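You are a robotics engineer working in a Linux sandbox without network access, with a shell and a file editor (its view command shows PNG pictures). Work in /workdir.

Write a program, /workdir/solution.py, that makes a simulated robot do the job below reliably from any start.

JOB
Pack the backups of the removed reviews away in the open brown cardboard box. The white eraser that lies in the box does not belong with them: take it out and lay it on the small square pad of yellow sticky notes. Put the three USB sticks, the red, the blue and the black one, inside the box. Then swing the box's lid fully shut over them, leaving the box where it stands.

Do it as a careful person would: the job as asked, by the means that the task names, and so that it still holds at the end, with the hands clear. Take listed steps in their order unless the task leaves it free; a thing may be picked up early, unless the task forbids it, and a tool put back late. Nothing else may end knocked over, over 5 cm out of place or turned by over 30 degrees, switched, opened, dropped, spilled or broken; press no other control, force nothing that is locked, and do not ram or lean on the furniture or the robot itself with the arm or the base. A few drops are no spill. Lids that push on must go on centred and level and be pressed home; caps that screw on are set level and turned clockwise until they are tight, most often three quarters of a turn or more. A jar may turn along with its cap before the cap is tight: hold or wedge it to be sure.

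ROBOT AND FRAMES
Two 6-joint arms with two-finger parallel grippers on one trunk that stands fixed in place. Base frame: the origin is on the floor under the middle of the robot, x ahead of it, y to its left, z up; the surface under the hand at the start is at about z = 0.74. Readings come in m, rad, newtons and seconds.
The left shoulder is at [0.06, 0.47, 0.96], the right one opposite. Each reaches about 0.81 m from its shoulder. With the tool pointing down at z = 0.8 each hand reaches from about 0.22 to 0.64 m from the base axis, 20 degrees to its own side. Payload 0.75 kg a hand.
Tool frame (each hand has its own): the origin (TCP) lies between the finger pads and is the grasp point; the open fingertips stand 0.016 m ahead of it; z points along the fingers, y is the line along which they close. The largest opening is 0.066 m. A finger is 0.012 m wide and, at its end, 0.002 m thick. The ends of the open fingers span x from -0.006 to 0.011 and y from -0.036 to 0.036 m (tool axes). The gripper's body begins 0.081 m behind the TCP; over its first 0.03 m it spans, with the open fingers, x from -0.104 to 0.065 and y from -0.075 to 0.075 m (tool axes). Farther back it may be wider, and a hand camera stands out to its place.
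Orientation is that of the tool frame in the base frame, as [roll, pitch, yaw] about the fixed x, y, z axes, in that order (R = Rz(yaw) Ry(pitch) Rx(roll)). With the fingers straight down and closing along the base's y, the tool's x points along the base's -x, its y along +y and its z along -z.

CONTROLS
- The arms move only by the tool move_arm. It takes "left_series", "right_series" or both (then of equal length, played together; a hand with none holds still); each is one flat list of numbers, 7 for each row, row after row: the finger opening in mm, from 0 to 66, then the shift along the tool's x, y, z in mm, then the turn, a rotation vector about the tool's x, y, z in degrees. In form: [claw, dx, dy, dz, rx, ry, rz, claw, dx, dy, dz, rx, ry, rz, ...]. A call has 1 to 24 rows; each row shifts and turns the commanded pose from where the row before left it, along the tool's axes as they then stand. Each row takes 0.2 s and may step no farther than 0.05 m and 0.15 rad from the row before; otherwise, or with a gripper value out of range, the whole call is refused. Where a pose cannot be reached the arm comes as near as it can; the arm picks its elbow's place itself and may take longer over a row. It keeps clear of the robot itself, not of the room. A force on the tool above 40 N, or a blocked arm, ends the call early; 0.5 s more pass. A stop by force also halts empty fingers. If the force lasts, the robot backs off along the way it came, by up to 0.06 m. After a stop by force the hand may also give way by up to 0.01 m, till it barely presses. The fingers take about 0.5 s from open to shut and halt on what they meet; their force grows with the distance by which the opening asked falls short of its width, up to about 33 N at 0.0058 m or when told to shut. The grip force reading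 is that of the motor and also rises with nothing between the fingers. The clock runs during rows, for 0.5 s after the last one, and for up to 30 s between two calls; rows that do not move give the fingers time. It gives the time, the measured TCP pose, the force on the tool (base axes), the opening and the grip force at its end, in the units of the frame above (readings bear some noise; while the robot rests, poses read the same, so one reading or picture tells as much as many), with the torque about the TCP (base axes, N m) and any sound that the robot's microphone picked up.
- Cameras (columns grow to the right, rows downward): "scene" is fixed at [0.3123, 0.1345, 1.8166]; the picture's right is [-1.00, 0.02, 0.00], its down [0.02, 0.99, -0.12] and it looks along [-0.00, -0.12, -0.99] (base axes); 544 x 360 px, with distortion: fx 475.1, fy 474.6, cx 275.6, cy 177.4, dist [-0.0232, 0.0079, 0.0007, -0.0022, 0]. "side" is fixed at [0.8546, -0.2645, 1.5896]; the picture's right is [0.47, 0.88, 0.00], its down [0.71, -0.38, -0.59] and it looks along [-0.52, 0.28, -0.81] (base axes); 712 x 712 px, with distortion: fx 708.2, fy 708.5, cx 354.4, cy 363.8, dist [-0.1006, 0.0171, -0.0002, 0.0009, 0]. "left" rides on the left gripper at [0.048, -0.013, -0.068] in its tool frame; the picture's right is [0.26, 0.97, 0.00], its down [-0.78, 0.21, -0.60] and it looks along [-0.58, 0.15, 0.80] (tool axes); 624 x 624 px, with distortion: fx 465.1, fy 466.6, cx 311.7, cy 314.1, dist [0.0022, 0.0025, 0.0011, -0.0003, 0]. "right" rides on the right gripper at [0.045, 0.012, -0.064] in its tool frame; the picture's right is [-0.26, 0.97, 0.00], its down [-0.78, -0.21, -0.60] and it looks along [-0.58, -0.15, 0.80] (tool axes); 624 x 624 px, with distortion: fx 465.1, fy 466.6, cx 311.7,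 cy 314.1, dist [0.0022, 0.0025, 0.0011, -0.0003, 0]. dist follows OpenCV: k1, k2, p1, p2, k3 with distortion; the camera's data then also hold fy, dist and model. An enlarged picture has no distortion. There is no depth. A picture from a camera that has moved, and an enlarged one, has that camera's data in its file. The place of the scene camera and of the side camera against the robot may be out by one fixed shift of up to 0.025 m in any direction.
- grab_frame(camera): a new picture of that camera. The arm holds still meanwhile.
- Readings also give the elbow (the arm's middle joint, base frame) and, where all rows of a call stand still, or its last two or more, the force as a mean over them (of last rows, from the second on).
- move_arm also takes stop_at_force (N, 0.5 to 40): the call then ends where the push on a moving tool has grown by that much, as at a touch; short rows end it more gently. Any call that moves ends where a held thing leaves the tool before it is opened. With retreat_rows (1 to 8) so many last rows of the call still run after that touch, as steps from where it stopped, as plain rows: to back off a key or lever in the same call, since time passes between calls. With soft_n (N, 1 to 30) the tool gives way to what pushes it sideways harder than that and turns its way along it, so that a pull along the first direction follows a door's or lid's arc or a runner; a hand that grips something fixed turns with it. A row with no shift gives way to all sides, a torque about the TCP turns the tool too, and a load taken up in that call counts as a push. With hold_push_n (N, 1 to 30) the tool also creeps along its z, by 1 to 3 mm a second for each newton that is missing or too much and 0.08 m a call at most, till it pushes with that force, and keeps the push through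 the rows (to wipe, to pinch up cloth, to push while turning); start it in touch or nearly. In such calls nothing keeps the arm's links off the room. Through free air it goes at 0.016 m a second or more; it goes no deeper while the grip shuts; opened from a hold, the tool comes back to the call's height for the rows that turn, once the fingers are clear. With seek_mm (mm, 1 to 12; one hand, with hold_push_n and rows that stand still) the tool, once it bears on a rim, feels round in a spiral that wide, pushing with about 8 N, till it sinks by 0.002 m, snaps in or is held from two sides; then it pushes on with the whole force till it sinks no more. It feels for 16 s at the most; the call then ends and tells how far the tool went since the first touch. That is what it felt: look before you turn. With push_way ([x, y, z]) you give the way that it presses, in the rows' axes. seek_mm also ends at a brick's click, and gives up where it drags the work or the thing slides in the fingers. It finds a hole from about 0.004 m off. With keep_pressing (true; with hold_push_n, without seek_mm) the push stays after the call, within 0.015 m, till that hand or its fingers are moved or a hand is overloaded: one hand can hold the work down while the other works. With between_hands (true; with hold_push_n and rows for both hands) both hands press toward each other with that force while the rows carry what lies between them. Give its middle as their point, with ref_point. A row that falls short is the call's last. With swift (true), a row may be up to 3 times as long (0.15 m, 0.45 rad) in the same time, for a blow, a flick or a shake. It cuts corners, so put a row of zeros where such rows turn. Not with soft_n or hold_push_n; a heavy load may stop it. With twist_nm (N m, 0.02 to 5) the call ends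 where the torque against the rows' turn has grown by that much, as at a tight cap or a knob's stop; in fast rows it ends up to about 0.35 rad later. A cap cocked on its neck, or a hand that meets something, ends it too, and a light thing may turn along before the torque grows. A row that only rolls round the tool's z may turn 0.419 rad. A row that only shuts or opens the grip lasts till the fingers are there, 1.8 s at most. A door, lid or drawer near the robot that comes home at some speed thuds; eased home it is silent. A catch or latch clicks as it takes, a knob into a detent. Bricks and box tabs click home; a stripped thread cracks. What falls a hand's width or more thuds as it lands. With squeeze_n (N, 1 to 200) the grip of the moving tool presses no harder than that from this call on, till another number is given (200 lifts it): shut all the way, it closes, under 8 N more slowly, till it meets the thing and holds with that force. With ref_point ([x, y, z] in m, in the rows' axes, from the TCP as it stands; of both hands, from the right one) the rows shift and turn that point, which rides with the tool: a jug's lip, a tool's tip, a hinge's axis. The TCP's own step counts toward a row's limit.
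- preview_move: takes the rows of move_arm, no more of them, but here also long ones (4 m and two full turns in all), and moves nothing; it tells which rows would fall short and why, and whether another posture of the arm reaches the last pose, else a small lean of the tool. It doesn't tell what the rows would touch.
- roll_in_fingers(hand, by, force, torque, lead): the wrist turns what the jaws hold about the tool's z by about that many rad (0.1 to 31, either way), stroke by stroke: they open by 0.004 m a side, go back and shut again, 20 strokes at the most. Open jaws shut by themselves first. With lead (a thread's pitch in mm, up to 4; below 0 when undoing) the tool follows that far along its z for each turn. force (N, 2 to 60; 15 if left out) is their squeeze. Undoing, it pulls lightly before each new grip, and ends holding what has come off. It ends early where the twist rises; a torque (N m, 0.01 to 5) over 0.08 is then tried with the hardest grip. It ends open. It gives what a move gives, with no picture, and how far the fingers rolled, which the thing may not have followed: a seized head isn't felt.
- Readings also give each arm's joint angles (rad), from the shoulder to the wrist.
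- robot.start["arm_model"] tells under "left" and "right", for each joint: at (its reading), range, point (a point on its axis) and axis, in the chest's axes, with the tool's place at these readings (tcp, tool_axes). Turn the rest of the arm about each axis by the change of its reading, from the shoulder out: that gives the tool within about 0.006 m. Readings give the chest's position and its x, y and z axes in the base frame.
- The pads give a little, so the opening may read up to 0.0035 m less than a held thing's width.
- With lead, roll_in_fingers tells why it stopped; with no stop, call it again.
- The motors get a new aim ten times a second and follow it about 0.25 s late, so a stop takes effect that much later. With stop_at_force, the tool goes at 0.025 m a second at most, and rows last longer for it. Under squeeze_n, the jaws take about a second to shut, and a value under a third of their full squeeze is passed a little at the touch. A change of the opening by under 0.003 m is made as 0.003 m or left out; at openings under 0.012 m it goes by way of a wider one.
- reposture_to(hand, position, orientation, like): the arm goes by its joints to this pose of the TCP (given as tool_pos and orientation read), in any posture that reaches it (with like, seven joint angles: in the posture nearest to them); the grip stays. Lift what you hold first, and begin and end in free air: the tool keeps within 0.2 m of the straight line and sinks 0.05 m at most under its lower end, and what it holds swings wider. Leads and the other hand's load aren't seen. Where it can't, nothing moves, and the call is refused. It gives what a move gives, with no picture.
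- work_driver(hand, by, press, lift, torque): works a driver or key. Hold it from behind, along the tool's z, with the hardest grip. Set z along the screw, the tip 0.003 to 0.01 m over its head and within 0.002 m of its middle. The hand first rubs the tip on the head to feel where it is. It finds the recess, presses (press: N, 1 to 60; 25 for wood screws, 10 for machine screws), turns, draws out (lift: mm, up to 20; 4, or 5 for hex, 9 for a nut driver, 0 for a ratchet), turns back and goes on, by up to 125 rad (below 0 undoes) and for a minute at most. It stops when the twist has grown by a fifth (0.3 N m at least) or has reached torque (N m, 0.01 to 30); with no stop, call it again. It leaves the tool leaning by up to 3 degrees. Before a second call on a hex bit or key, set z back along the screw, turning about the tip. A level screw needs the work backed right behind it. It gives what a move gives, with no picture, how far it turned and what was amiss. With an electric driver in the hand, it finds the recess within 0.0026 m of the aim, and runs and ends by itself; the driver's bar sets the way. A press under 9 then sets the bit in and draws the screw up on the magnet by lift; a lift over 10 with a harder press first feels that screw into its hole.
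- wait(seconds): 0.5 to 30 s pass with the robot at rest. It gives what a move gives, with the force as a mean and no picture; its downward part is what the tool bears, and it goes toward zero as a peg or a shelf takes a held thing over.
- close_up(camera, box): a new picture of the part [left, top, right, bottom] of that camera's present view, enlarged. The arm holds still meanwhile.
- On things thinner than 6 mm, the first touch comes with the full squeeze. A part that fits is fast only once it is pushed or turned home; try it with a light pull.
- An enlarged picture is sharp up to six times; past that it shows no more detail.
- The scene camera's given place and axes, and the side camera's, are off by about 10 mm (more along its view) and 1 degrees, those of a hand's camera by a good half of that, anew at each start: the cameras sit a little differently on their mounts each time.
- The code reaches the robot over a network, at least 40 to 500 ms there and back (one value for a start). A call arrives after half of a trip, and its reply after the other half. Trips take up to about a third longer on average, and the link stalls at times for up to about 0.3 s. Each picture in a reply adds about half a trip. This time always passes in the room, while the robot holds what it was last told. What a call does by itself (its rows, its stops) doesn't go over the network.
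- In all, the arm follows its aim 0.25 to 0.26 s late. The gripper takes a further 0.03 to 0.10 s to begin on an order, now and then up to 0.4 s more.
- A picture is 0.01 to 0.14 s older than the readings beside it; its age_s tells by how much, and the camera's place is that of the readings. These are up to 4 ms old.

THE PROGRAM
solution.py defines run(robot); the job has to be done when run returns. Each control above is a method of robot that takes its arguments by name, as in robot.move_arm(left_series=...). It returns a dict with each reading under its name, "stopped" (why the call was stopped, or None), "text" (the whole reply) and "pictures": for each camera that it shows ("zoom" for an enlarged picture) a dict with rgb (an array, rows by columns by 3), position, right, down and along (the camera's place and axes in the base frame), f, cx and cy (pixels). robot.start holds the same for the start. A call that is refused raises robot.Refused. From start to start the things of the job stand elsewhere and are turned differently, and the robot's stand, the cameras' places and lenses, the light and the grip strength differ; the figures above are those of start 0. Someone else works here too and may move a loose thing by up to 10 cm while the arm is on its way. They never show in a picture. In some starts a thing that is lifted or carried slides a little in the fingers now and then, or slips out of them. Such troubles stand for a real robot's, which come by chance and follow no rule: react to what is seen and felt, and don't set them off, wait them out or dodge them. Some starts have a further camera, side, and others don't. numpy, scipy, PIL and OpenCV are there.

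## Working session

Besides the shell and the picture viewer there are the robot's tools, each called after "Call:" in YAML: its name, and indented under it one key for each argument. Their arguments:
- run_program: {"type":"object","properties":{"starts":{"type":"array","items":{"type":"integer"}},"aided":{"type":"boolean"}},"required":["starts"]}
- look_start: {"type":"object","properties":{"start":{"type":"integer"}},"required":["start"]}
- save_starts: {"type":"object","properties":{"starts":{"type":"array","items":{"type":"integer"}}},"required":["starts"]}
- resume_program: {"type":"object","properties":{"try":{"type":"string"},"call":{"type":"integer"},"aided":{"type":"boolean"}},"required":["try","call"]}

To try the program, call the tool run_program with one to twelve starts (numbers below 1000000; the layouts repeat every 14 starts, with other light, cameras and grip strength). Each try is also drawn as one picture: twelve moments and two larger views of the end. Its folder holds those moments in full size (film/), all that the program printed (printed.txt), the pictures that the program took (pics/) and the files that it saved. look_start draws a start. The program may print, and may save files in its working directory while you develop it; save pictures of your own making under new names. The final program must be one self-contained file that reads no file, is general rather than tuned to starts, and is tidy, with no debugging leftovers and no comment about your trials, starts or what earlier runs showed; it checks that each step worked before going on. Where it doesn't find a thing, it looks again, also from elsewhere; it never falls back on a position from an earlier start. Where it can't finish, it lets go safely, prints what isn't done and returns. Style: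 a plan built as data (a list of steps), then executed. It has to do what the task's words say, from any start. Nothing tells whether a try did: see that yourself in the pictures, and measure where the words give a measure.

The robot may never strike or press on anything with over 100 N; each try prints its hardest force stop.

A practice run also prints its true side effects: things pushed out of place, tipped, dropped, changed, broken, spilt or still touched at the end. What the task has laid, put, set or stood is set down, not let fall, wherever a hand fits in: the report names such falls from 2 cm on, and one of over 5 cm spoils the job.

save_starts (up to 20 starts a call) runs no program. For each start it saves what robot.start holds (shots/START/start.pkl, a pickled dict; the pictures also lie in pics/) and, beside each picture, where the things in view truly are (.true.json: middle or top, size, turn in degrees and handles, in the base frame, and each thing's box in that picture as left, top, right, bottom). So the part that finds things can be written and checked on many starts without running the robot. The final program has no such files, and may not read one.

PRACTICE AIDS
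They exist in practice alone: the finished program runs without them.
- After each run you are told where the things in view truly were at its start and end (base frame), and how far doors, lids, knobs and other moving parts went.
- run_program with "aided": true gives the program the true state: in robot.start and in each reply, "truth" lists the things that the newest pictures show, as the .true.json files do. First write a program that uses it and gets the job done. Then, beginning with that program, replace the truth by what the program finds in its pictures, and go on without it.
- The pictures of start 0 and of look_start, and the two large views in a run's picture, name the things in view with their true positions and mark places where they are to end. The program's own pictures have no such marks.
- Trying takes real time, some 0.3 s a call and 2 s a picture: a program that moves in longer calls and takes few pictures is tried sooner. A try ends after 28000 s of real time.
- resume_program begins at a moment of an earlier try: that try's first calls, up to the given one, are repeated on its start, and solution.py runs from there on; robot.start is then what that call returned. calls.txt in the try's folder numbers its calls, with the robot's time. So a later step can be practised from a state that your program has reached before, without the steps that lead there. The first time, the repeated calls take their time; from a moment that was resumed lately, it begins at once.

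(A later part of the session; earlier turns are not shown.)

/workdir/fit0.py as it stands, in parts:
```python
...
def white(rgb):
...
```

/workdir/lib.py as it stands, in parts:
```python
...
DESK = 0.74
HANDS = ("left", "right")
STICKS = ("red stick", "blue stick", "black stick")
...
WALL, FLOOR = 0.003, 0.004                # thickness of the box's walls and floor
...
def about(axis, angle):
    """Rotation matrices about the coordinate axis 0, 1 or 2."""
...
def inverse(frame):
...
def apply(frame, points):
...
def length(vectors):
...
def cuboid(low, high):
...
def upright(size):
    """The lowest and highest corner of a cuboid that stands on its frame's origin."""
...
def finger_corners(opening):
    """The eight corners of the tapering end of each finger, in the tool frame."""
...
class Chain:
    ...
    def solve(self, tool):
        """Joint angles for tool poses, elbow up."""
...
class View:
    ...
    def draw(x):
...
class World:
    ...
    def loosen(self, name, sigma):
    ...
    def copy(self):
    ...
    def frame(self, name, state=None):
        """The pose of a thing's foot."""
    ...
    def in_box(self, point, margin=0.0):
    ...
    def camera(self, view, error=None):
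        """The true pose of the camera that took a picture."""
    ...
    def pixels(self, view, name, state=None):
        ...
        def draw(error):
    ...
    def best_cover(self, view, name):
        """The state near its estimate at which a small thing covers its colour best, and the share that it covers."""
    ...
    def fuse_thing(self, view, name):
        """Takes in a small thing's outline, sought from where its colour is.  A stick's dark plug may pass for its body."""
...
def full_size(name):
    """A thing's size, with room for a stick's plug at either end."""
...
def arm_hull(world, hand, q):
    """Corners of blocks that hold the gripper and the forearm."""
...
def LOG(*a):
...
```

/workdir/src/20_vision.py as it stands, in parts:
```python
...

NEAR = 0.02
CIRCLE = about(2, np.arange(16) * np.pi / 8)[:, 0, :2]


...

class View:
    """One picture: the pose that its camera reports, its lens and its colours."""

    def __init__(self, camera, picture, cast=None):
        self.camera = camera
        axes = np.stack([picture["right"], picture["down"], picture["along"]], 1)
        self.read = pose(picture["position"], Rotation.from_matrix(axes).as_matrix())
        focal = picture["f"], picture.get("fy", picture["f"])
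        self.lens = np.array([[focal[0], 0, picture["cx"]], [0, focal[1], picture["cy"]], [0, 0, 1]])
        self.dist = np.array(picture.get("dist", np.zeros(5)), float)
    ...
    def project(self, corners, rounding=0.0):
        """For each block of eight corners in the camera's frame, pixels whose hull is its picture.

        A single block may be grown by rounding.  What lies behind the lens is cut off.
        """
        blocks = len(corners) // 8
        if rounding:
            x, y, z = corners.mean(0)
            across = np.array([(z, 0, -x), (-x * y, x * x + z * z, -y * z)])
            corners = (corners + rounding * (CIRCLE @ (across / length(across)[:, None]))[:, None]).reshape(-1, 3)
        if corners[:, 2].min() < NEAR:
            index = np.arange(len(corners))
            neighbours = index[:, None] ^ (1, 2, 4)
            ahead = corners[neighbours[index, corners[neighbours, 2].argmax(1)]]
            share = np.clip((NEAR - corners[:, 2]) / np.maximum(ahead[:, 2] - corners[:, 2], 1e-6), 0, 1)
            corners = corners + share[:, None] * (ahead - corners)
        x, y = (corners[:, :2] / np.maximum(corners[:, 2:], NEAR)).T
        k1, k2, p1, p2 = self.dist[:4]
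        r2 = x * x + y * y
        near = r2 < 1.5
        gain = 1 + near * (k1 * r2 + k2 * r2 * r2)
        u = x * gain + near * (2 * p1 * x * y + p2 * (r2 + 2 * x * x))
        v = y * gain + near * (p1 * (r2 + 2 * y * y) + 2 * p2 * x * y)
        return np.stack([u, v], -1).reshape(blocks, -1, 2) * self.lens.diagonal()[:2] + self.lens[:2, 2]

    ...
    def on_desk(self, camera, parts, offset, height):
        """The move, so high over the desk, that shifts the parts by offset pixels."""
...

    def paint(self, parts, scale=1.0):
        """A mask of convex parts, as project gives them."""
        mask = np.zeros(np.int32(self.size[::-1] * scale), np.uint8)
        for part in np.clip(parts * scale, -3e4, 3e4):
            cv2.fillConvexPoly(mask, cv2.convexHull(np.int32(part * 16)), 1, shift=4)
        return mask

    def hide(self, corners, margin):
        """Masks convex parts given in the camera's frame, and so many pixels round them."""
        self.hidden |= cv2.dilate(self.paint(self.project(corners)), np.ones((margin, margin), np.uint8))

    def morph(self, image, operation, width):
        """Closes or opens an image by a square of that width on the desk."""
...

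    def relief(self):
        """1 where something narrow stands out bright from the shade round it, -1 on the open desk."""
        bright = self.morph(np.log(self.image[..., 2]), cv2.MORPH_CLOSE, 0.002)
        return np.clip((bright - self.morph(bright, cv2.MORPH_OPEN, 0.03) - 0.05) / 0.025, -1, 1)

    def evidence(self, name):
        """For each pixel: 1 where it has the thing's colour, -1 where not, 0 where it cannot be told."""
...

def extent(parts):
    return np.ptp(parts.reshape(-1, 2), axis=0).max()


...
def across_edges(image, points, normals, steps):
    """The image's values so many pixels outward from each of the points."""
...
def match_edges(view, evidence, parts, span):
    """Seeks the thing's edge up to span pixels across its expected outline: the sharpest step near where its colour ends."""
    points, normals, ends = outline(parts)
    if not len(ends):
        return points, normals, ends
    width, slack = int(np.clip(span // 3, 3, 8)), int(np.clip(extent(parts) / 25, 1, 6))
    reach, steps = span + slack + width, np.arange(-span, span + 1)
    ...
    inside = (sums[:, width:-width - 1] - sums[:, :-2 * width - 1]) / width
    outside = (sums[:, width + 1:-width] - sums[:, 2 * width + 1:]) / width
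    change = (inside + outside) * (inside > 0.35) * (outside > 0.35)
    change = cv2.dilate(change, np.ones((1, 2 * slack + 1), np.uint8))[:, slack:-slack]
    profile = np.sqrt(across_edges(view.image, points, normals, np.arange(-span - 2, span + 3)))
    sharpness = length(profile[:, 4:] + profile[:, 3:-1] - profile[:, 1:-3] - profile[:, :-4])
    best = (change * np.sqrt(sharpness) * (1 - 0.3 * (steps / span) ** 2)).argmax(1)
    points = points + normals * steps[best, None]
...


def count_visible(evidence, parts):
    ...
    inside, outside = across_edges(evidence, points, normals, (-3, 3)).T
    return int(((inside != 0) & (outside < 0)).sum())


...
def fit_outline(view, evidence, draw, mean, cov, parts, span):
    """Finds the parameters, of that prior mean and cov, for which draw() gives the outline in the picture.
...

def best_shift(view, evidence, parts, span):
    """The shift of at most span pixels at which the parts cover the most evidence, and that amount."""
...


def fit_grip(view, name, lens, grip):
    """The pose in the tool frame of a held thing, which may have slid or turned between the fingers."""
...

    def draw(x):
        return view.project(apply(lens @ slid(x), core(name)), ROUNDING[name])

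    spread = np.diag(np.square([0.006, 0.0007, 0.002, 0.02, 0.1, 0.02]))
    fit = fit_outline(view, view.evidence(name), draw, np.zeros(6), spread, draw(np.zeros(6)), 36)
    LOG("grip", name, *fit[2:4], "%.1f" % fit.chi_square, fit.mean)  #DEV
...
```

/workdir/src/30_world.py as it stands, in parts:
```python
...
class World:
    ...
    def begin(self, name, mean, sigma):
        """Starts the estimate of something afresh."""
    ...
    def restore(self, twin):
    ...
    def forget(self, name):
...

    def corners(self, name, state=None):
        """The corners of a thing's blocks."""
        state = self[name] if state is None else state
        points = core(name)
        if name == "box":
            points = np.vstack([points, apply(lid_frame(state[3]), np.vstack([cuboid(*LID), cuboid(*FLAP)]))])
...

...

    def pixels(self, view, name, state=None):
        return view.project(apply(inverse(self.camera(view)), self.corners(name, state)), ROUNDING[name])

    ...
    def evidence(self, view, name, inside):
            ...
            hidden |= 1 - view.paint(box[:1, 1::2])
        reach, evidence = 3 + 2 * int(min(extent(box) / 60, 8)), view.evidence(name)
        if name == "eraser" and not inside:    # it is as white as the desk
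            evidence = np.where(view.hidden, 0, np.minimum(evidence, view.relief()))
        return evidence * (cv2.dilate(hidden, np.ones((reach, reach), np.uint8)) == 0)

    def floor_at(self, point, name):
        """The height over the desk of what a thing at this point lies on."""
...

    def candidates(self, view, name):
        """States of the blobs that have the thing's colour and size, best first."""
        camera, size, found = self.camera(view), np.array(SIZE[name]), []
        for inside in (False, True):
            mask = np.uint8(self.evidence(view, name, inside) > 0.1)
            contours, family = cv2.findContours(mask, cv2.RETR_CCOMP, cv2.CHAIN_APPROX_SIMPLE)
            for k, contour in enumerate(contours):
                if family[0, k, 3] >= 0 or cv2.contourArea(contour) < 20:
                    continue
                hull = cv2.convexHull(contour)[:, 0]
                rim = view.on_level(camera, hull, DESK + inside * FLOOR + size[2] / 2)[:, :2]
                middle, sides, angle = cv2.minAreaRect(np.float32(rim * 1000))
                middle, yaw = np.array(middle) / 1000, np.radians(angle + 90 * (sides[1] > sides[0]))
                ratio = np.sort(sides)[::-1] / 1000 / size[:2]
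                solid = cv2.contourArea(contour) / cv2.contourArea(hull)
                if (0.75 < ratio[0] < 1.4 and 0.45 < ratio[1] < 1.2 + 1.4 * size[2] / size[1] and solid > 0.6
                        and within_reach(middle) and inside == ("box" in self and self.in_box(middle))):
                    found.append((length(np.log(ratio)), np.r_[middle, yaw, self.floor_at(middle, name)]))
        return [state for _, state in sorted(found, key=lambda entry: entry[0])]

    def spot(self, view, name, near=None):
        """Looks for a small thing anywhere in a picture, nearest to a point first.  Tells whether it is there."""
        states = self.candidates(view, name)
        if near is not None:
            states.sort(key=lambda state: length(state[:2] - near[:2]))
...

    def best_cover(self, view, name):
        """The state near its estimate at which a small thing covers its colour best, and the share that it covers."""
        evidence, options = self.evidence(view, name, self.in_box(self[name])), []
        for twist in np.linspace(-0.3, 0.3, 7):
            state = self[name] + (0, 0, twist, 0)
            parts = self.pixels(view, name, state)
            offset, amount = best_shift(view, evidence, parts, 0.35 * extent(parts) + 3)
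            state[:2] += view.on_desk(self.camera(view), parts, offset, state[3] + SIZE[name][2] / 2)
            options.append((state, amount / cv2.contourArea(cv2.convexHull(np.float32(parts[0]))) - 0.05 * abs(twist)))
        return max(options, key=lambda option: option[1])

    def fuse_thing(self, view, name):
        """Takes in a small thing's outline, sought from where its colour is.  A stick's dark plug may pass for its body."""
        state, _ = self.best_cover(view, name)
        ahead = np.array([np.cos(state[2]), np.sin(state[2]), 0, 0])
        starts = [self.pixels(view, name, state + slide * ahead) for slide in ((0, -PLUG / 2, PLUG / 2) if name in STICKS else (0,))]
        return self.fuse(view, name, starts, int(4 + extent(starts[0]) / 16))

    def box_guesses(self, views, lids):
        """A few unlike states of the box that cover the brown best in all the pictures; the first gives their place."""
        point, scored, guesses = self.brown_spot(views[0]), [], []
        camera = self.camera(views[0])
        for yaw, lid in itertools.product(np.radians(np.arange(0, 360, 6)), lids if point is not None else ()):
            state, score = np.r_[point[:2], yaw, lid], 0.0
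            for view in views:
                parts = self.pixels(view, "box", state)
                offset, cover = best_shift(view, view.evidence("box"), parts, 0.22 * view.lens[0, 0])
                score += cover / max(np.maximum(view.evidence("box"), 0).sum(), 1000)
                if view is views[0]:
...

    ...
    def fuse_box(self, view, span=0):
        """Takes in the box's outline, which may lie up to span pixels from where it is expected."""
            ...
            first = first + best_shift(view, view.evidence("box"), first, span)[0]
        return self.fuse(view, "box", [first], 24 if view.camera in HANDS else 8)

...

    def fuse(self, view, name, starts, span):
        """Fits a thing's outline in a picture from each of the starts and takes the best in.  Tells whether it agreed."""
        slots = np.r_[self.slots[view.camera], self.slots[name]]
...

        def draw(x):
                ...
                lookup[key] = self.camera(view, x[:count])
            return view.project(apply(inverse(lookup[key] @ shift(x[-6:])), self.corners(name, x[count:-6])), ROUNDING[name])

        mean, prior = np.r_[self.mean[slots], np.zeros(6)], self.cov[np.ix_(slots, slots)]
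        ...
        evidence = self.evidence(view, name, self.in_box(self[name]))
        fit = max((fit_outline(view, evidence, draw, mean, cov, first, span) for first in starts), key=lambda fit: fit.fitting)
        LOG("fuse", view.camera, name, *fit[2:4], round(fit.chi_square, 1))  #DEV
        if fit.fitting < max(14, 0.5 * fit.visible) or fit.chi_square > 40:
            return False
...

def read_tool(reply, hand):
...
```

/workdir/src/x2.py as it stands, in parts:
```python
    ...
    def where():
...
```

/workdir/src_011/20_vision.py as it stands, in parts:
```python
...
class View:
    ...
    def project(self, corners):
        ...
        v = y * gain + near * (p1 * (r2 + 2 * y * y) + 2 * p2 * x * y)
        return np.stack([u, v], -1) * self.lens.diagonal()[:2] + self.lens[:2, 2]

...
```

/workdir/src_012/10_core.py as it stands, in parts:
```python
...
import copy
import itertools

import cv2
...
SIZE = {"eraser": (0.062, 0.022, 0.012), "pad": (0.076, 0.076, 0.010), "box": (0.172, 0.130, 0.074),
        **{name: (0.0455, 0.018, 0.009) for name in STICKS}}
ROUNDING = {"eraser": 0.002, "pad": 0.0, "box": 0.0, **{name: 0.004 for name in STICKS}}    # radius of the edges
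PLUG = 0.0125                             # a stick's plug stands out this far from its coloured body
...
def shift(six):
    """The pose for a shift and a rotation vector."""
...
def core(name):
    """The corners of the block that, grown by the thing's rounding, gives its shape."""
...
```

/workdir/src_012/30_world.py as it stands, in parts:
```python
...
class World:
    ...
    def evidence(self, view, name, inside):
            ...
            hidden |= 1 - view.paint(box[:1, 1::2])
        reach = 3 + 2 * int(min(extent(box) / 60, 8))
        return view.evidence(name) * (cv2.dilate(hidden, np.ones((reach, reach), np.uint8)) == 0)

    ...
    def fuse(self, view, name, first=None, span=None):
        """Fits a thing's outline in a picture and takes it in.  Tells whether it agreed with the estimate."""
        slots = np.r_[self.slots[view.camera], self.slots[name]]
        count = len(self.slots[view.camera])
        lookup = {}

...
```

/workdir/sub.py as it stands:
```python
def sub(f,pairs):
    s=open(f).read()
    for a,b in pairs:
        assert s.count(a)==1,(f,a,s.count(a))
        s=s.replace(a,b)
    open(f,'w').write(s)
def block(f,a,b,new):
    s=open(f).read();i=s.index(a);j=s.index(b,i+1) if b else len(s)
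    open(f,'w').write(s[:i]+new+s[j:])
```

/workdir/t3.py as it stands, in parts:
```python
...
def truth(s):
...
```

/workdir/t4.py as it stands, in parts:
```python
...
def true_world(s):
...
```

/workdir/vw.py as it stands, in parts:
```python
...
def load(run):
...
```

View /workdir/v/a.png

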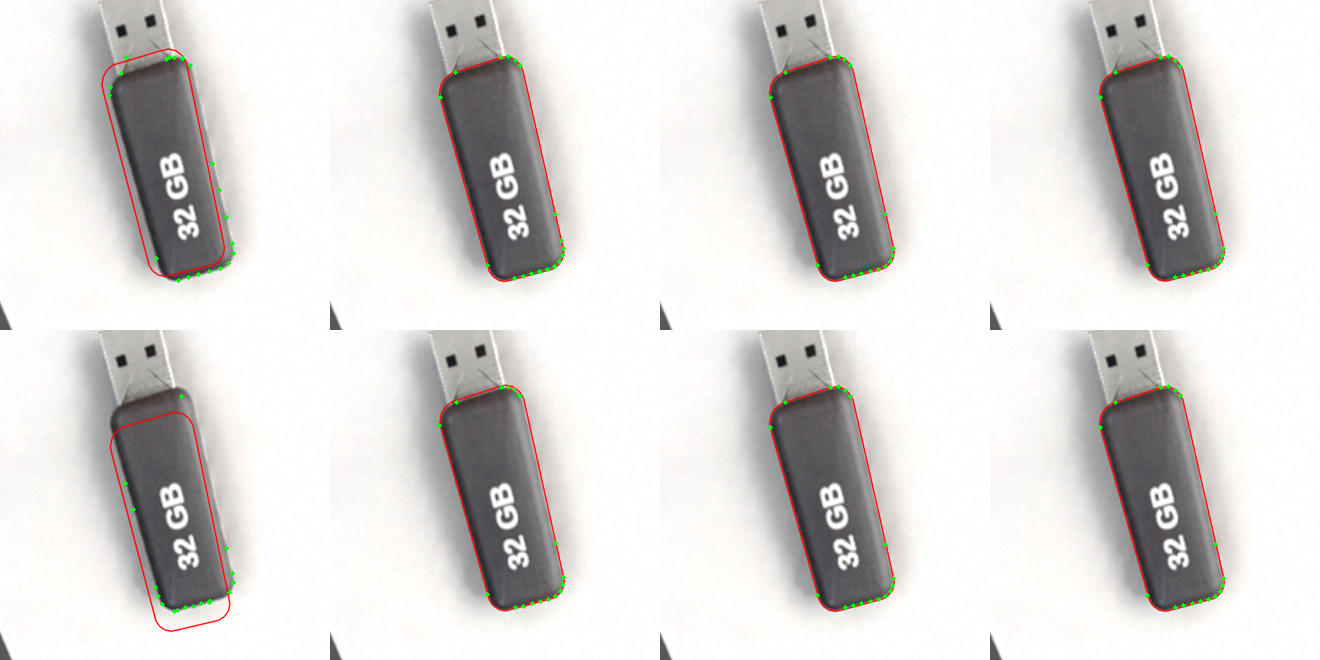

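```bash
cd /workdir && cat > e.py <<'P'
from sub import *
sub('src/20_vision.py',[
('''    change = (inside + outside) * (inside > 0.35) * (outside > 0.35)
    change = cv2.dilate(change, np.ones((1, 2 * slack + 1), np.uint8))[:, slack:-slack]
''','''    inside, outside = (cv2.dilate(side, np.ones((1, 2 * slack + 1), np.uint8))[:, slack:-slack] for side in (inside, outside))
    change = (inside + outside) * (inside > 0.35) * (outside > 0.35)
''')])
P
python3 e.py && python3 build.py lib /dev/null && cat > t8.py <<'P'
# refit small things in hand pictures from perturbed priors: acceptance and spread
from vw import *
import lib
L=[];lib.LOG=lambda *a:L.append(a)
rng=np.random.default_rng(0);rows=[]
for run in sys.argv[1:]:
  D=load(run);keys=list(D)
  for i,nx in zip(keys,keys[1:]):
    v,W,arms,ld,t=D[i];W2=D[nx][1]
    if v.camera not in HANDS or 'box' not in W: continue
    cam=W.camera(v);M=inverse(W.mount[v.camera]);v.hide(apply(M,finger_corners(arms[v.camera][1])),7)
    if v.camera in ld:
        n,g=ld[v.camera][:2];v.hide(apply(M@g,cuboid(*upright(full_size(n)))),15)
    for n in STICKS+('eraser','pad'):
        if n not in W or n in [l[0] for l in ld.values()]: continue
        c=apply(inverse(cam)@W.frame(n),[(0,0,0.005)])[0]
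        if not(0.05<c[2]<0.22) or abs(c[0])>.5*c[2] or abs(c[1])>.6*c[2]: continue
        ev=W.evidence(v,n,W.in_box(W[n]));m=v.paint(W.pixels(v,n))>0
        if (ev[m]!=0).mean()<0.7:continue
        res=[];st=[]
        for k in range(2):
            K=W.copy();K.loosen(n,(.004,.004,.06,0));K.mean[K.slots[n][:3]]+=k*rng.normal(0,(.003,.003,.06));L.clear();t0=time.time()
            ok=K.fuse_thing(v,n);st.append((ok,)+tuple(L[-1][3:]));dt=time.time()-t0
            res.append(apply(inverse(K.camera(v))@K.frame(n),[(0,0,0)])[0])
        sp=length((res[0]-res[1])[:2])*1000;rows.append((st[0][0],st[1][0],sp,st[0][1]/max(st[0][2],1),dt))
        if not(st[0][0] and st[1][0]) or sp>1.5:print('%s:%d:%s'%(run[5:],i,{'black stick':'k'}.get(n,n[0])),st,'spread %.1f'%sp,'cover %.2f'%W.best_cover(v,n)[1])
r=np.array(rows,float);print(len(r),'accepted',r[:,:2].mean(0),'median spread',np.median(r[:,2]),'share',np.percentile(r[:,3],[5,25,50]),'time',r[:,4].mean())
P
(python3 t8.py runs/012_start{1,2,22} runs/013_start1 > /tmp/o1 &  python3 t8.py runs/012_start{4,6,9} runs/013_start9 runs/011_start{15,19} > /tmp/o2; wait); cat /tmp/o1 /tmp/o2
```

```text
012_start1:36:e [(False, 0, 0, 0.0), (False, 0, 0, 0.0)] spread 3.7 cover -0.39
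012_start1:44:e [(False, 26, 59, np.float64(6.5)), (False, 26, 59, np.float64(7.7))] spread 2.2 cover 0.75
012_start1:81:e [(False, 26, 55, np.float64(16.2)), (True, 28, 55, np.float64(15.8))] spread 14.4 cover 0.72
012_start22:90:r [(False, 0, 0, 0.0), (False, 0, 0, 0.0)] spread 3.5 cover -1.05
013_start1:39:e [(True, 49, 50, np.float64(3.5)), (True, 31, 36, np.float64(0.4))] spread 9.0 cover 0.80
013_start1:138:e [(True, 18, 32, np.float64(1.8)), (True, 17, 24, np.float64(17.4))] spread 9.4 cover 0.59
68 accepted [0.9412 0.9559] median spread 0.06325752988162517 share [0.5041 0.8297 0.9438] time 0.10105840248220108
012_start6:119:k [(True, 28, 56, np.float64(5.3)), (False, 26, 55, np.float64(1.3))] spread 5.2 cover 0.47
012_start6:149:r [(True, 26, 49, np.float64(5.1)), (True, 27, 44, np.float64(8.9))] spread 2.1 cover 0.29
012_start9:144:r [(True, 43, 55, np.float64(2.5)), (True, 46, 45, np.float64(3.2))] spread 1.6 cover 0.84
012_start9:157:r [(True, 39, 57, np.float64(1.6)), (True, 43, 45, np.float64(5.8))] spread 1.6 cover 0.83
011_start15:203:b [(False, 18, 54, np.float64(48.3)), (False, 25, 65, np.float64(43.7))] spread 2.2 cover 0.28
011_start15:203:k [(True, 42, 59, np.float64(0.7)), (True, 43, 59, np.float64(3.4))] spread 1.7 cover 0.08
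102 accepted [0.9902 0.9804] median spread 0.0625574281589717 share [0.5529 0.7774 0.9619] time 0.10808230615129658
```

```bash
cd /workdir && S=200 python3 evv.py v/a.png 7 012_start1:81:e 013_start1:39:e 012_start6:119:k 012_start6:149:r 012_start9:144:r 011_start15:203:b 011_start15:203:k
```

```text
(no output)
```

View /workdir/v/a.png

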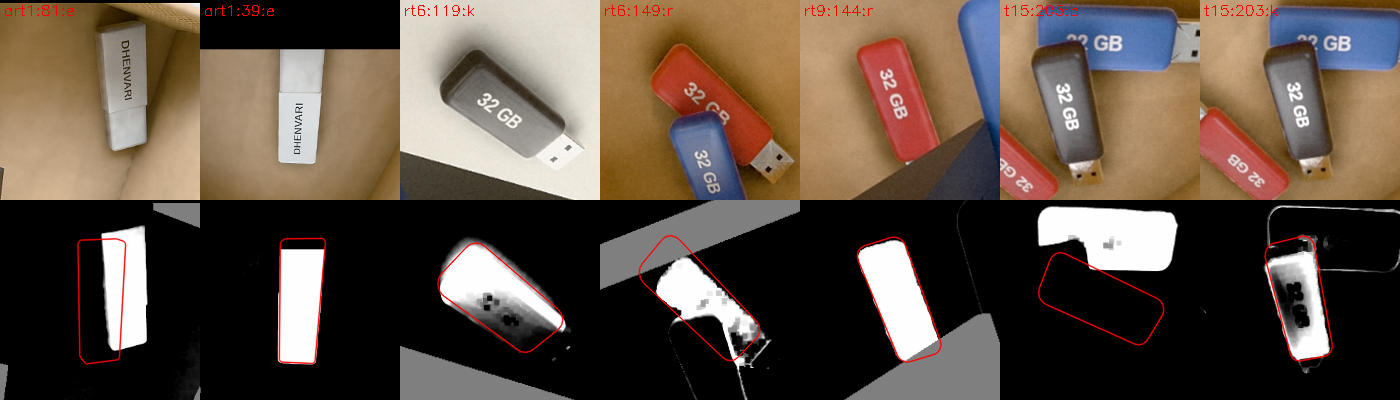

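```bash
cd /workdir && cat > e.py <<'P'
from sub import *
block('src/20_vision.py','    def relief(self):','def extent(parts)','''    def relief(self, blue):
        """Over 0 where something narrow stands out bright from the shade round it."""
        bright = self.morph(np.log(blue), cv2.MORPH_CLOSE, 0.002)
        return (bright - self.morph(bright, cv2.MORPH_OPEN, 0.03) - 0.05) / 0.025

    def evidence(self, name, on_desk=True):
        """For each pixel: 1 where it has the thing's colour, -1 where not, 0 where it cannot be told.

        On the white desk, the eraser and the black stick have to be told by their brightness as well.
        """
        if (name, on_desk) not in self.evidence_cache:
            red, green, blue = np.moveaxis(self.image, 2, 0)
            warm, gold, level = np.log(red / green), np.log(green / blue), (red + green + blue) / 3
            brown = np.minimum(np.minimum((warm - 0.12) / 0.07, (gold - 0.17) / 0.09), (gold - 0.55 * warm) / 0.05)
            murk = 5 * np.maximum(0.2 - level, 0)
            tests = {
                "box": lambda: [brown],
                "pad": lambda: [(gold - 0.17) / 0.08, (0.14 + 0.05 * gold - warm) / 0.04, (level - 0.35) / 0.1],
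                "eraser": lambda: [(0.24 - gold) / 0.08, (gold + 0.15) / 0.05, (0.3 - warm) / 0.1,
                                   (level - 0.24) / 0.08] + [self.relief(blue)] * on_desk,
                "red stick": lambda: [(warm - 0.33) / 0.15, (0.55 * warm - gold) / 0.08],
                "blue stick": lambda: [(-gold - 0.16) / 0.08, (0.05 - warm) / 0.08],
                "black stick": lambda: [((0.5 if on_desk else 0.85) - level) / 0.12, (0.26 + murk - gold) / 0.08,
                                        (gold + 0.2 + murk / 3) / 0.08, (0.3 + murk / 2 - warm) / 0.1],
                "fingers": lambda: [(0.45 - level) / 0.2, np.maximum(-brown, (0.22 - level) / 0.05)],
            }
            found = np.clip(np.min(tests[name](), axis=0), -1, 1)
            if name == "box":
                found[(level < 0.15) | ((level < 0.42) & (found < 0))] = 0
            elif name != "fingers":
                found = self.morph(found, cv2.MORPH_CLOSE, 0.002)    # covers the lettering
            self.evidence_cache[name, on_desk] = found
        return np.float32(self.evidence_cache[name, on_desk] * (self.hidden == 0))


''')
sub('src/20_vision.py',[
('''    best = (change * np.sqrt''','''    if len(parts) == 1:    # sheen and shade may blur a small thing's colour, but leave its edge sharp
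        seen = across_edges(evidence, points, normals, np.arange(-span - 3, span + 4)) != 0
        change = np.maximum(change, 0.9 * (sharpness > 0.4) * seen[:, :-6] * seen[:, 6:])
    best = (change * np.sqrt'''),
('''    return int(((inside != 0) & (outside < 0)).sum())''','''    return int(((inside != 0) & (outside != 0 if len(parts) == 1 else outside < 0)).sum())'''),
('fit_outline(view, view.evidence(name), draw,','fit_outline(view, view.evidence(name, name in STICKS), draw,'),
])
sub('src/30_world.py',[
('''        reach, evidence = 3 + 2 * int(min(extent(box) / 60, 8)), view.evidence(name)
        if name == "eraser" and not inside:    # it is as white as the desk
            evidence = np.where(view.hidden, 0, np.minimum(evidence, view.relief()))
        return evidence * (''','''        reach = 3 + 2 * int(min(extent(box) / 60, 8))
        return view.evidence(name, not inside) * (''')])
P
python3 e.py && python3 build.py lib /dev/null
(python3 t8.py runs/012_start{1,2,22} runs/013_start1 > /tmp/o1 &  python3 t8.py runs/012_start{4,6,9} runs/013_start9 runs/011_start{15,19} > /tmp/o2; wait); cat /tmp/o1 /tmp/o2 | sed 's/np.float64//g'
```

```text
012_start1:36:e [(False, 0, 0, 0.0), (False, 0, 0, 0.0)] spread 3.7 cover -0.39
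012_start1:44:e [(False, 26, 59, (6.5)), (False, 26, 59, (7.7))] spread 2.2 cover 0.75
012_start1:81:e [(False, 26, 56, (16.2)), (True, 28, 56, (15.8))] spread 14.4 cover 0.72
012_start22:90:r [(False, 0, 0, 0.0), (False, 0, 0, 0.0)] spread 3.5 cover -1.05
013_start1:39:e [(True, 49, 50, (3.5)), (True, 34, 43, (0.4))] spread 8.6 cover 0.80
013_start1:138:e [(False, 13, 68, (8.7)), (False, 12, 68, (10.0))] spread 3.4 cover 0.59
68 accepted [0.9265 0.9412] median spread 0.06783769620363558 share [0.4489 0.7861 0.8992] time 0.09407470857395846
012_start6:65:e [(False, 24, 53, (26.5)), (False, 24, 53, (37.6))] spread 3.7 cover 0.91
013_start9:52:e [(True, 45, 60, (4.7)), (True, 52, 59, (7.9))] spread 2.1 cover 0.76
011_start15:203:b [(False, 17, 67, (36.2)), (False, 22, 63, (36.8))] spread 2.2 cover 0.28
102 accepted [0.9804 0.9804] median spread 0.06029428228498787 share [0.6272 0.7346 0.9563] time 0.10415626039692
```

```bash
cd /workdir && cat > dbg.py <<'P'
# dbg.py run:idx:name ... last matching step of the fit
from vw import *
import lib
lib.LOG=lambda *a:print(*a);om=lib.match_edges;ims=[];cache={};S=int(os.environ.get('S',270))
for a in sys.argv[1:]:
    run,i,n=a.split(':');n={'k':'black stick','r':'red stick','b':'blue stick','e':'eraser','p':'pad'}[n]
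    if run not in cache:cache[run]=load('runs/'+run)
    v,W,arms,ld,t=cache[run][int(i)];W=W.copy()
    if v.camera in HANDS:v.hide(apply(inverse(W.mount[v.camera]),finger_corners(arms[v.camera][1])),7)
    W.loosen(n,(.004,.004,.06,0));st,sh=W.best_cover(v,n);u=W.pixels(v,n,st);c=u.mean((0,1));k=S/1.3/extent(u);R=[]
    def me(view,ev,parts,span):
        r=om(view,ev,parts,span);R.append((parts,r));return r
    lib.match_edges=me
    W.fuse_thing(v,n);parts,r=max([x for x in R if True][-1:],key=lambda x:len(x[1][0]))
    A=np.float32([[k,0,S/2-k*c[0]],[0,k,S/2-k*c[1]]])
    p=cv2.warpAffine(np.uint8(255*(v.rgb[:,:,::-1]/255)**.8),A,(S,S));draw(p,(parts-c)*k+S/2,(0,0,255));draw(p,(u-c)*k+S/2,(255,0,0))
    for q in (r[0]-c)*k+S/2:cv2.circle(p,tuple(np.int32(q)),2,(0,255,0),-1)
    ims.append(p)
cv2.imwrite('v/a.png',np.hstack(ims))
P
python3 dbg.py 012_start1:44:e 012_start1:81:e 013_start1:39:e 013_start1:138:e 012_start6:65:e
```

```text
fuse left eraser 26 59 6.5
fuse left eraser 26 56 16.2
fuse left eraser 49 50 3.5
fuse left eraser 13 68 8.7
fuse left eraser 24 53 26.5
```

View /workdir/v/a.png

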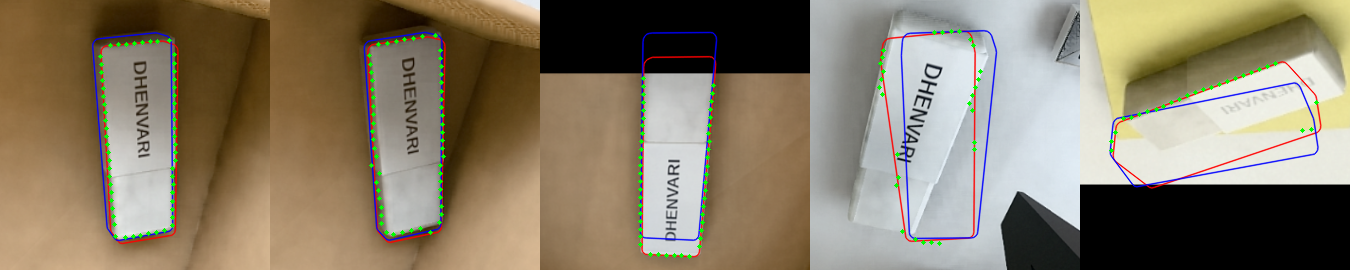

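```bash
cd /workdir && cat > e.py <<'P'
from sub import *
block('src/20_vision.py','    def paint(self, parts, scale=1.0):','    def hide(','''    def paint(self, parts):
        return paint(parts, self.hidden.shape)

''')
block('src/20_vision.py','def best_shift(','def fit_grip(','''def best_shift(evidence, parts, span):
    """The shift of at most span pixels at which the parts cover the most evidence, and that amount.

    Round a single part, a rim of the same colour counts against it.
    """
    scale = 0.25 if extent(parts) > 150 else 0.5 if extent(parts) > 50 else 1.0
    pad = int(span * scale)
    small = np.pad(cv2.resize(evidence, None, fx=scale, fy=scale, interpolation=cv2.INTER_AREA), pad)
    mask = np.float32(paint((parts + 0.5) * scale - 0.5 + pad, small.shape))
    if len(parts) == 1:
        mask = 2 * mask - cv2.dilate(mask, np.ones((5, 5), np.uint8))
    _, amount, _, place = cv2.minMaxLoc(cv2.matchTemplate(np.pad(small, pad), mask, cv2.TM_CCORR))
    return (np.array(place) - pad) / scale, amount / scale ** 2


''')
sub('src/20_vision.py',[
('''class View:
''','''def paint(parts, shape):
    """A mask of convex parts, each given by pixels whose hull it is."""
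    mask = np.zeros(shape, np.uint8)
    for part in np.clip(parts, -3e4, 3e4):
        cv2.fillConvexPoly(mask, cv2.convexHull(np.int32(part * 16)), 1, shift=4)
    return mask


class View:
'''),
('''        bright = self.morph(np.log(blue), cv2.MORPH_CLOSE, 0.002)
''','''        bright = self.morph(np.log(blue) + 9 * self.hidden, cv2.MORPH_CLOSE, 0.002)
'''),
])
s=open('src/30_world.py').read().replace('best_shift(view, ','best_shift(');open('src/30_world.py','w').write(s)
block('src/30_world.py','    def best_cover(','    def box_guesses(','''    def best_cover(self, view, name):
        """The state near its estimate at which a small thing covers its colour best, and the share of it that has it."""
        evidence, options = self.evidence(view, name, self.in_box(self[name])), []
        for twist in np.linspace(-0.3, 0.3, 7):
            state = self[name] + (0, 0, twist, 0)
            parts = self.pixels(view, name, state)
            offset, amount = best_shift(evidence, parts, 0.35 * extent(parts) + 3)
            state[:2] += view.on_desk(self.camera(view), parts, offset, state[3] + SIZE[name][2] / 2)
            options.append((amount * (1 - 0.1 * abs(twist)), state, parts + offset))
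        _, state, parts = max(options, key=lambda option: option[0])
        return state, (evidence[view.paint(parts) > 0] > 0).sum() / cv2.contourArea(cv2.convexHull(np.float32(parts[0])))

    def fuse_thing(self, view, name):
        """Takes in a small thing's outline, sought from where its colour is.

        A stick's dark plug may pass for its body, and of the eraser only the top may look white.
        """
        state, share = self.best_cover(view, name)
        ahead, block = np.array([np.cos(state[2]), np.sin(state[2]), 0, 0]), core(name)
        trials = [(state, block)]
        if name in STICKS:
            trials += [(state + slide * ahead, block) for slide in (-PLUG / 2, PLUG / 2)]
        if name == "eraser":
            trials.append((state, np.c_[block[:, :2], np.full(8, block[:, 2].max())]))
        starts = [(block, self.pixels(view, name, state, block)) for state, block in trials]
        return share > 0.3 and self.fuse(view, name, starts, int(4 + extent(starts[0][1]) / 16))

''')
sub('src/30_world.py',[
('''    def corners(self, name, state=None):
        """The corners of a thing's blocks."""
        state = self[name] if state is None else state
        points = core(name)
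''','''    def corners(self, name, state=None, block=None):
        """The corners of a thing's blocks."""
        state = self[name] if state is None else state
        points = core(name) if block is None else block
'''),
('''    def pixels(self, view, name, state=None):
        return view.project(apply(inverse(self.camera(view)), self.corners(name, state)), ROUNDING[name])''',
'''    def pixels(self, view, name, state=None, block=None):
        return view.project(apply(inverse(self.camera(view)), self.corners(name, state, block)), ROUNDING[name])'''),
('self.fuse(view, "box", [first],','self.fuse(view, "box", [(None, first)],'),
('''        """Fits a thing's outline in a picture from each of the starts and takes the best in.  Tells whether it agreed."""''',
'''        """Fits a thing's outline in a picture and takes it in.  Tells whether it agreed with the estimate.

        Each of the starts is a block for the thing's shape and the parts at which to begin; the best fit counts.
        """'''),
('        def draw(x):\n            key','        def draw(block, x):\n            key'),
('''            return view.project(apply(inverse(lookup[key] @ shift(x[-6:])), self.corners(name, x[count:-6])), ROUNDING[name])
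''','''            corners = self.corners(name, x[count:-6], block)
            return view.project(apply(inverse(lookup[key] @ shift(x[-6:])), corners), ROUNDING[name])
'''),
('''        fit = max((fit_outline(view, evidence, draw, mean, cov, first, span) for first in starts), key=lambda fit: fit.fitting)
''','''        fits = [fit_outline(view, evidence, functools.partial(draw, block), mean, cov, first, span) for block, first in starts]
        fit = max(fits, key=lambda fit: fit.fitting)
'''),
])
sub('src/10_core.py',[('import itertools\n','import functools\nimport itertools\n')])
P
python3 e.py && python3 build.py lib /dev/null; sed -i 's/tuple(L\[-1\]\[3:\])/(tuple(L[-1][3:]) if L else (0,0,0))/' t8.py
(python3 t8.py runs/012_start{1,2,22} runs/013_start1 > /tmp/o1 &  python3 t8.py runs/012_start{4,6,9} runs/013_start9 runs/011_start{15,19} > /tmp/o2; wait); cat /tmp/o1 /tmp/o2 | sed 's/np.float64//g';  S=180 python3 evv.py v/a.png 7 013_start1:136:e 013_start1:138:e 013_start1:128:e 013_start1:131:e 013_start1:133:e 013_start9:151:e 013_start9:153:e 013_start9:156:e 013_start9:159:e 013_start9:162:e
```

```text
012_start1:36:e [(np.False_, 0, 0, 0), (np.False_, 0, 0, 0)] spread 3.7 cover 0.00
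012_start22:90:r [(np.False_, 0, 0, 0), (np.False_, 0, 0, 0)] spread 3.5 cover 0.00
68 accepted [0.9706 0.9706] median spread 0.06264135151473456 share [0.6882 0.8429 0.9292] time 0.11643232668147367
012_start6:65:e [(False, 24, 53, (26.6)), (False, 21, 54, (34.0))] spread 3.7 cover 0.92
012_start9:157:r [(True, 45, 55, (3.4)), (True, 41, 56, (3.9))] spread 1.5 cover 0.89
011_start15:203:b [(False, 22, 55, (34.6)), (False, 42, 68, (56.8))] spread 2.2 cover 0.67
011_start19:30:e [(True, 44, 60, (1.0)), (True, 45, 61, (13.9))] spread 2.3 cover 1.00
102 accepted [0.9804 0.9804] median spread 0.05872651316050445 share [0.613  0.7435 0.9556] time 0.1161414338093178
```

View /workdir/v/a.png

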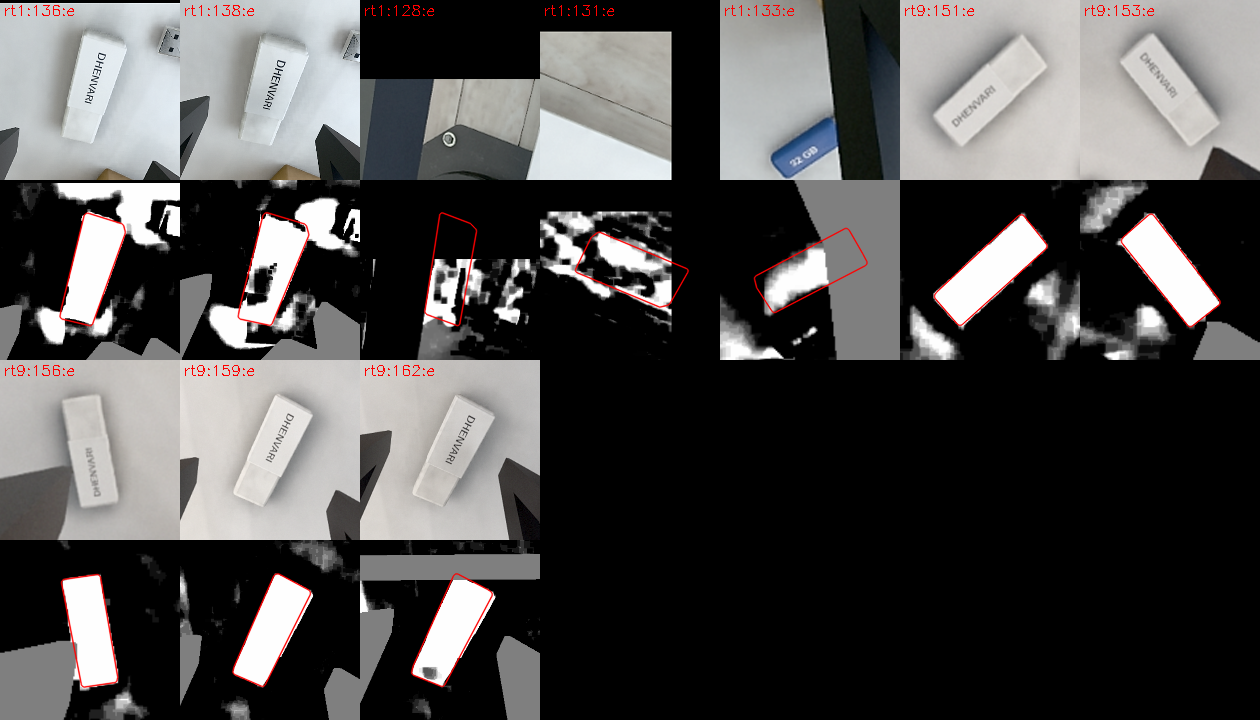

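```bash
cd /workdir && cat > e.py <<'P'
from sub import *
sub('src/20_vision.py',[
('''        x, y = (corners[:, :2] / np.maximum(corners[:, 2:], NEAR)).T
''','''        return self.pixel(corners).reshape(blocks, -1, 2)

    def pixel(self, points):
        """Where points in the camera's frame appear."""
        x, y = np.moveaxis(points[..., :2] / np.maximum(points[..., 2:], NEAR), -1, 0)
'''),
('np.stack([u, v], -1).reshape(blocks, -1, 2) * self.lens','np.stack([u, v], -1) * self.lens'),
('''def fit_grip(''','''def likely_places(plan, size):
    """Cells of a top view's evidence, with a yaw and a score, at which a patch of that size stands out.  Best first."""
    offsets = np.moveaxis(np.mgrid[-30:31, -30:31], 0, -1) * CELL
    yaws, scores = np.arange(24) * np.pi / 24, []
    for yaw in yaws:
        beyond = (np.abs(offsets @ about(2, yaw)[:2, :2]) - np.array(size[:2]) / 2).max(-1)
        patch, rim = beyond < -0.001, (beyond > 0.002) & (beyond < 0.007)
        scores.append(cv2.filter2D(plan, -1, (patch / patch.sum() - rim / rim.sum()) / 2, borderType=cv2.BORDER_CONSTANT))
    best = np.max(scores, axis=0)
    peaks = np.argwhere((best > 0.5) & (best == cv2.dilate(best, np.ones((15, 15), np.uint8))))
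    places = [((i, j), yaws[np.argmax([score[i, j] for score in scores])], best[i, j]) for i, j in peaks]
    return sorted(places, key=lambda place: -place[2])


def fit_grip('''),
('''NEAR = 0.02
''','''NEAR = 0.02
CELL = 0.002    # of the top view in which things are sought
'''),
])
block('src/30_world.py','    def candidates(','    def best_cover(','''    def candidates(self, view, name):
        """States, each with a score, at which the picture has a patch of the thing's colour and size."""
        cells, found = np.moveaxis(np.mgrid[0.15:0.72:CELL, -0.62:0.62:CELL], 0, -1), []
        for inside in (False, True):
            height = np.full(cells.shape[:2], DESK + inside * FLOOR + 0.7 * SIZE[name][2])
            pixels = view.pixel(apply(inverse(self.camera(view)), np.dstack([cells, height])))
            plan = cv2.remap(self.evidence(view, name, inside), np.float32(pixels), None, cv2.INTER_LINEAR)
            found += [(np.r_[cells[cell], yaw, self.floor_at(cells[cell], name)], score)
                      for cell, yaw, score in likely_places(plan, SIZE[name]) if self.in_box(cells[cell]) == inside]
        return found

    def spot(self, view, name, near=None, possible=None):
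        """Looks for a small thing wherever it is possible, and rather near a point.  Tells whether it is in the picture."""
        ranked = [(score - (0 if near is None else length(state[:2] - near[:2])), state)
                  for state, score in self.candidates(view, name) if possible is None or possible(state)]
        for _, state in sorted(ranked, key=lambda entry: -entry[0])[:4]:
            kept = self.copy()
            self.begin(name, state, (0.02, 0.02, 0.3, 0.0005))
            if self.fuse_thing(view, name, 0.62):
                return True
            self.restore(kept)
        return False

''')
sub('src/30_world.py',[
('def fuse_thing(self, view, name):','def fuse_thing(self, view, name, needed=0.5):'),
('''        return share > 0.3 and self.fuse(view, name, starts, int(4 + extent(starts[0][1]) / 16))''','''        LOG("cover", name, "%.2f" % share)  #DEV
        return share > needed - 0.1 and self.fuse(view, name, starts, int(4 + extent(starts[0][1]) / 16), needed)'''),
('def fuse(self, view, name, starts, span):','def fuse(self, view, name, starts, span, needed=0.5):'),
('max(14, 0.5 * fit.visible)','max(14, needed * fit.visible)'),
('Tells whether it agreed with the estimate.\n\n','Tells whether the needed share of it agreed.\n\n'),
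])
P
python3 e.py && python3 build.py lib /dev/null; head -c 1500 t3.py; cat > t9.py <<'P'
# spot test on saved starts
from t4 import *
import lib
L=[];lib.LOG=lambda *a:L.append(a)
cnt={}
for s in map(int,sys.argv[1:]):
    st=pickle.load(open(f'shots/{s}/start.pkl','rb'));T=truth(s);W0=true_world(s)
    for n in ('pad','eraser')+STICKS:W0.forget(n)
    for cam in W0.fixed:
        W=W0.copy();v=View(cam,st['pictures'][cam],W.cast[cam])
        for h in HANDS:v.hide(apply(inverse(W.camera(v)),arm_hull(W,h,W.chain[h].solve(read_tool(st,h)))),9)
        W.fuse_box(v,60)
        for n in ('pad','eraser')+STICKS:
            K=W.copy();L.clear();t0=time.time();ok=K.spot(v,n,K['box'] if n=='eraser' else None,(lambda x:K.in_box(x)) if n=='eraser' else None)
            tr=[np.array(t['centre'][:2]) for t in T if t['name']=={'pad':'sticky notes','eraser':'eraser'}.get(n,'usb stick')]
            res='miss' if not ok else 'ok' if tr and min(length(K[n][:2]-t) for t in tr)<0.03 else 'FALSE'
            cnt[cam,n,res]=cnt.get((cam,n,res),0)+1
            if res=='FALSE':print(s,cam,n,K[n],L[-2:],[round(float(c[1]),2) for c in W.candidates(v,n)])
for k in sorted(cnt):print(*k,cnt[k],end='; ')
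print(time.time()-t0)
P
(python3 t9.py $(seq 0 29) > /tmp/o1 &  python3 t9.py $(seq 30 59) > /tmp/o2; wait); cat /tmp/o1 /tmp/o2 | sed 's/np.float64//g'
```

```text
from lib import *
import json,glob,sys
VERBOSE[0]=False
def truth(s):
    th={}
    for f in glob.glob(f'shots/{s}/pics/*.true.json'):
        for t in json.load(open(f))['things']:th[(t['name'],tuple(t['centre']))]=t
    return list(th.values())
if __name__=='__main__':
  for s in range(60):
    st=pickle.load(open(f'shots/{s}/start.pkl','rb'));T=truth(s);W=World(st);t0=time.time()
    V={c:View(c,p) for c,p in st['pictures'].items()}
    mo=[W.fit_mount(V[h],.066) for h in HANDS]
    for h in HANDS:V[h].hidden=cv2.dilate(V[h].paint(V[h].project(apply(inverse(W.mount[h]),finger_corners(.066)))),np.ones((7,7),'u1'))
    b=[t for t in T if t['name']=='cardboard box'][0]
    g1=W.box_guess([V['scene']],LID_OPEN);g=W.box_guess([V['scene'],V['left'],V['right']],LID_OPEN)
    W.begin('box',g,(.03,.03,.15,.06));ok=W.fuse_box(V['scene'],20)
    res=[]
    for n in('eraser','pad')+STICKS:
        if W.spot(V['scene'],n):
            c=[t for t in T if t['name']=={'eraser':'eraser','pad':'sticky notes'}.get(n,'usb stick')]
            t=min(c,key=lambda t:length(W[n][:2]-t['centre'][:2]));e=W[n][:2]-t['centre'][:2]-(W['box'][:2]-b['centre'][:2])
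            res.append('%2.0f/%3.0f'%(length(e)*1000,np.degrees(wrap(W[n][2]-np.radians(t['yaw']),np.pi/(2 if n=='pad' else 1)))))
        else:res.append('  --  ')
    print(s,all(mo),'yaw err %4.0f %4.0f %5.1f'%tuple(np.degrees(wrap(np.array([g1[2],g[2],W['box'][2]])-np.radians(b['yaw'])))),ok,'pos %2.0f'%(1000*length(W['box'][:2]-b['centre'3 side black stick [0.3996 0.1019 1.8807 0.004 ] [('cover', 'black stick', '0.89'), ('fuse', 'side', 'black stick', 17, 17, (0.0))] [0.63, 0.62, 0.52, 0.69]
4 scene black stick [0.4516 0.0553 2.1877 0.004 ] [('cover', 'black stick', '1.20'), ('fuse', 'scene', 'black stick', 19, 26, (0.2))] [0.65, 0.59, 0.58, 0.55, 0.52, 0.66]
4 side black stick [0.2064 0.6172 2.8026 0.    ] [('cover', 'black stick', '1.10'), ('fuse', 'side', 'black stick', 15, 24, (0.2))] [0.63, 0.57, 0.54, 0.52, 0.58]
5 scene black stick [0.4885 0.0542 0.7694 0.004 ] [('cover', 'black stick', '1.07'), ('fuse', 'scene', 'black stick', 15, 15, (0.0))] [0.53, 0.52, 0.5, 0.63]
12 scene blue stick [ 0.3434 -0.3088  2.0772  0.    ] [('cover', 'blue stick', '1.07'), ('fuse', 'scene', 'blue stick', 21, 24, (0.1))] [0.95]
12 scene black stick [ 0.4764 -0.2728  0.9471  0.    ] [('cover', 'black stick', '0.88'), ('fuse', 'scene', 'black stick', 26, 26, (0.1))] [0.82, 0.61, 0.58, 0.58, 0.58, 0.57, 0.56, 0.54, 0.54, 0.53, 0.52, 0.52]
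15 scene blue stick [0.1547 0.5201 1.53   0.    ] [('cover', 'blue stick', '0.91'), ('fuse', 'scene', 'blue stick', 21, 24, (0.0))] [0.51]
20 side black stick [0.4141 0.048  2.2282 0.004 ] [('cover', 'black stick', '0.94'), ('fuse', 'side', 'black stick', 32, 37, (0.2))] [0.6, 0.67]
25 scene black stick [ 0.419  -0.0164  1.668   0.004 ] [('cover', 'black stick', '1.27'), ('fuse', 'scene', 'black stick', 18, 20, (0.5))] [0.51, 0.64]
25 side black stick [ 0.282   0.2577  1.565  -0.    ] [('cover', 'black stick', '0.90'), ('fuse', 'side', 'black stick', 36, 42, (0.3))] [0.84, 0.55]
26 scene blue stick [ 0.3409 -0.3035  2.0414  0.    ] [('cover', 'blue stick', '1.06'), ('fuse', 'scene', 'blue stick', 28, 28, (0.1))] [0.95]
26 scene black stick [ 0.4741 -0.2693  0.9297  0.    ] [('cover', 'black stick', '0.79'), ('fuse', 'scene', 'black stick', 28, 28, (0.1))] [0.79]
scene black stick FALSE 5; scene black stick miss 4; scene black stick ok 21; scene blue stick FALSE 3; scene blue stick miss 18; scene blue stick ok 9; scene eraser miss 11; scene eraser ok 19; scene pad miss 9; scene pad ok 21; scene red stick miss 26; scene red stick ok 4; side black stick FALSE 4; side black stick miss 3; side black stick ok 23; side blue stick miss 3; side blue stick ok 27; side eraser miss 12; side eraser ok 18; side pad miss 2; side pad ok 28; side red stick miss 1; side red stick ok 29; 0.5336852073669434
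39 scene black stick [ 0.4205 -0.0332  1.7685  0.004 ] [('cover', 'black stick', '1.15'), ('fuse', 'scene', 'black stick', 17, 22, (0.1))] [0.55, 0.52, 0.51, 0.67]
44 scene black stick [0.4319 0.0871 1.6415 0.004 ] [('cover', 'black stick', '1.25'), ('fuse', 'scene', 'black stick', 15, 20, (0.5))] [0.54, 0.52, 0.59]
53 scene black stick [ 0.4172 -0.0342  1.5315  0.004 ] [('cover', 'black stick', '1.23'), ('fuse', 'scene', 'black stick', 16, 20, (0.1))] [0.61, 0.58]
scene black stick FALSE 3; scene black stick miss 4; scene black stick ok 23; scene blue stick miss 21; scene blue stick ok 9; scene eraser miss 7; scene eraser ok 23; scene pad miss 11; scene pad ok 19; scene red stick miss 22; scene red stick ok 8; side black stick miss 2; side black stick ok 28; side blue stick miss 1; side blue stick ok 29; side eraser miss 10; side eraser ok 20; side pad miss 2; side pad ok 28; side red stick miss 1; side red stick ok 29; 0.5701007843017578
```

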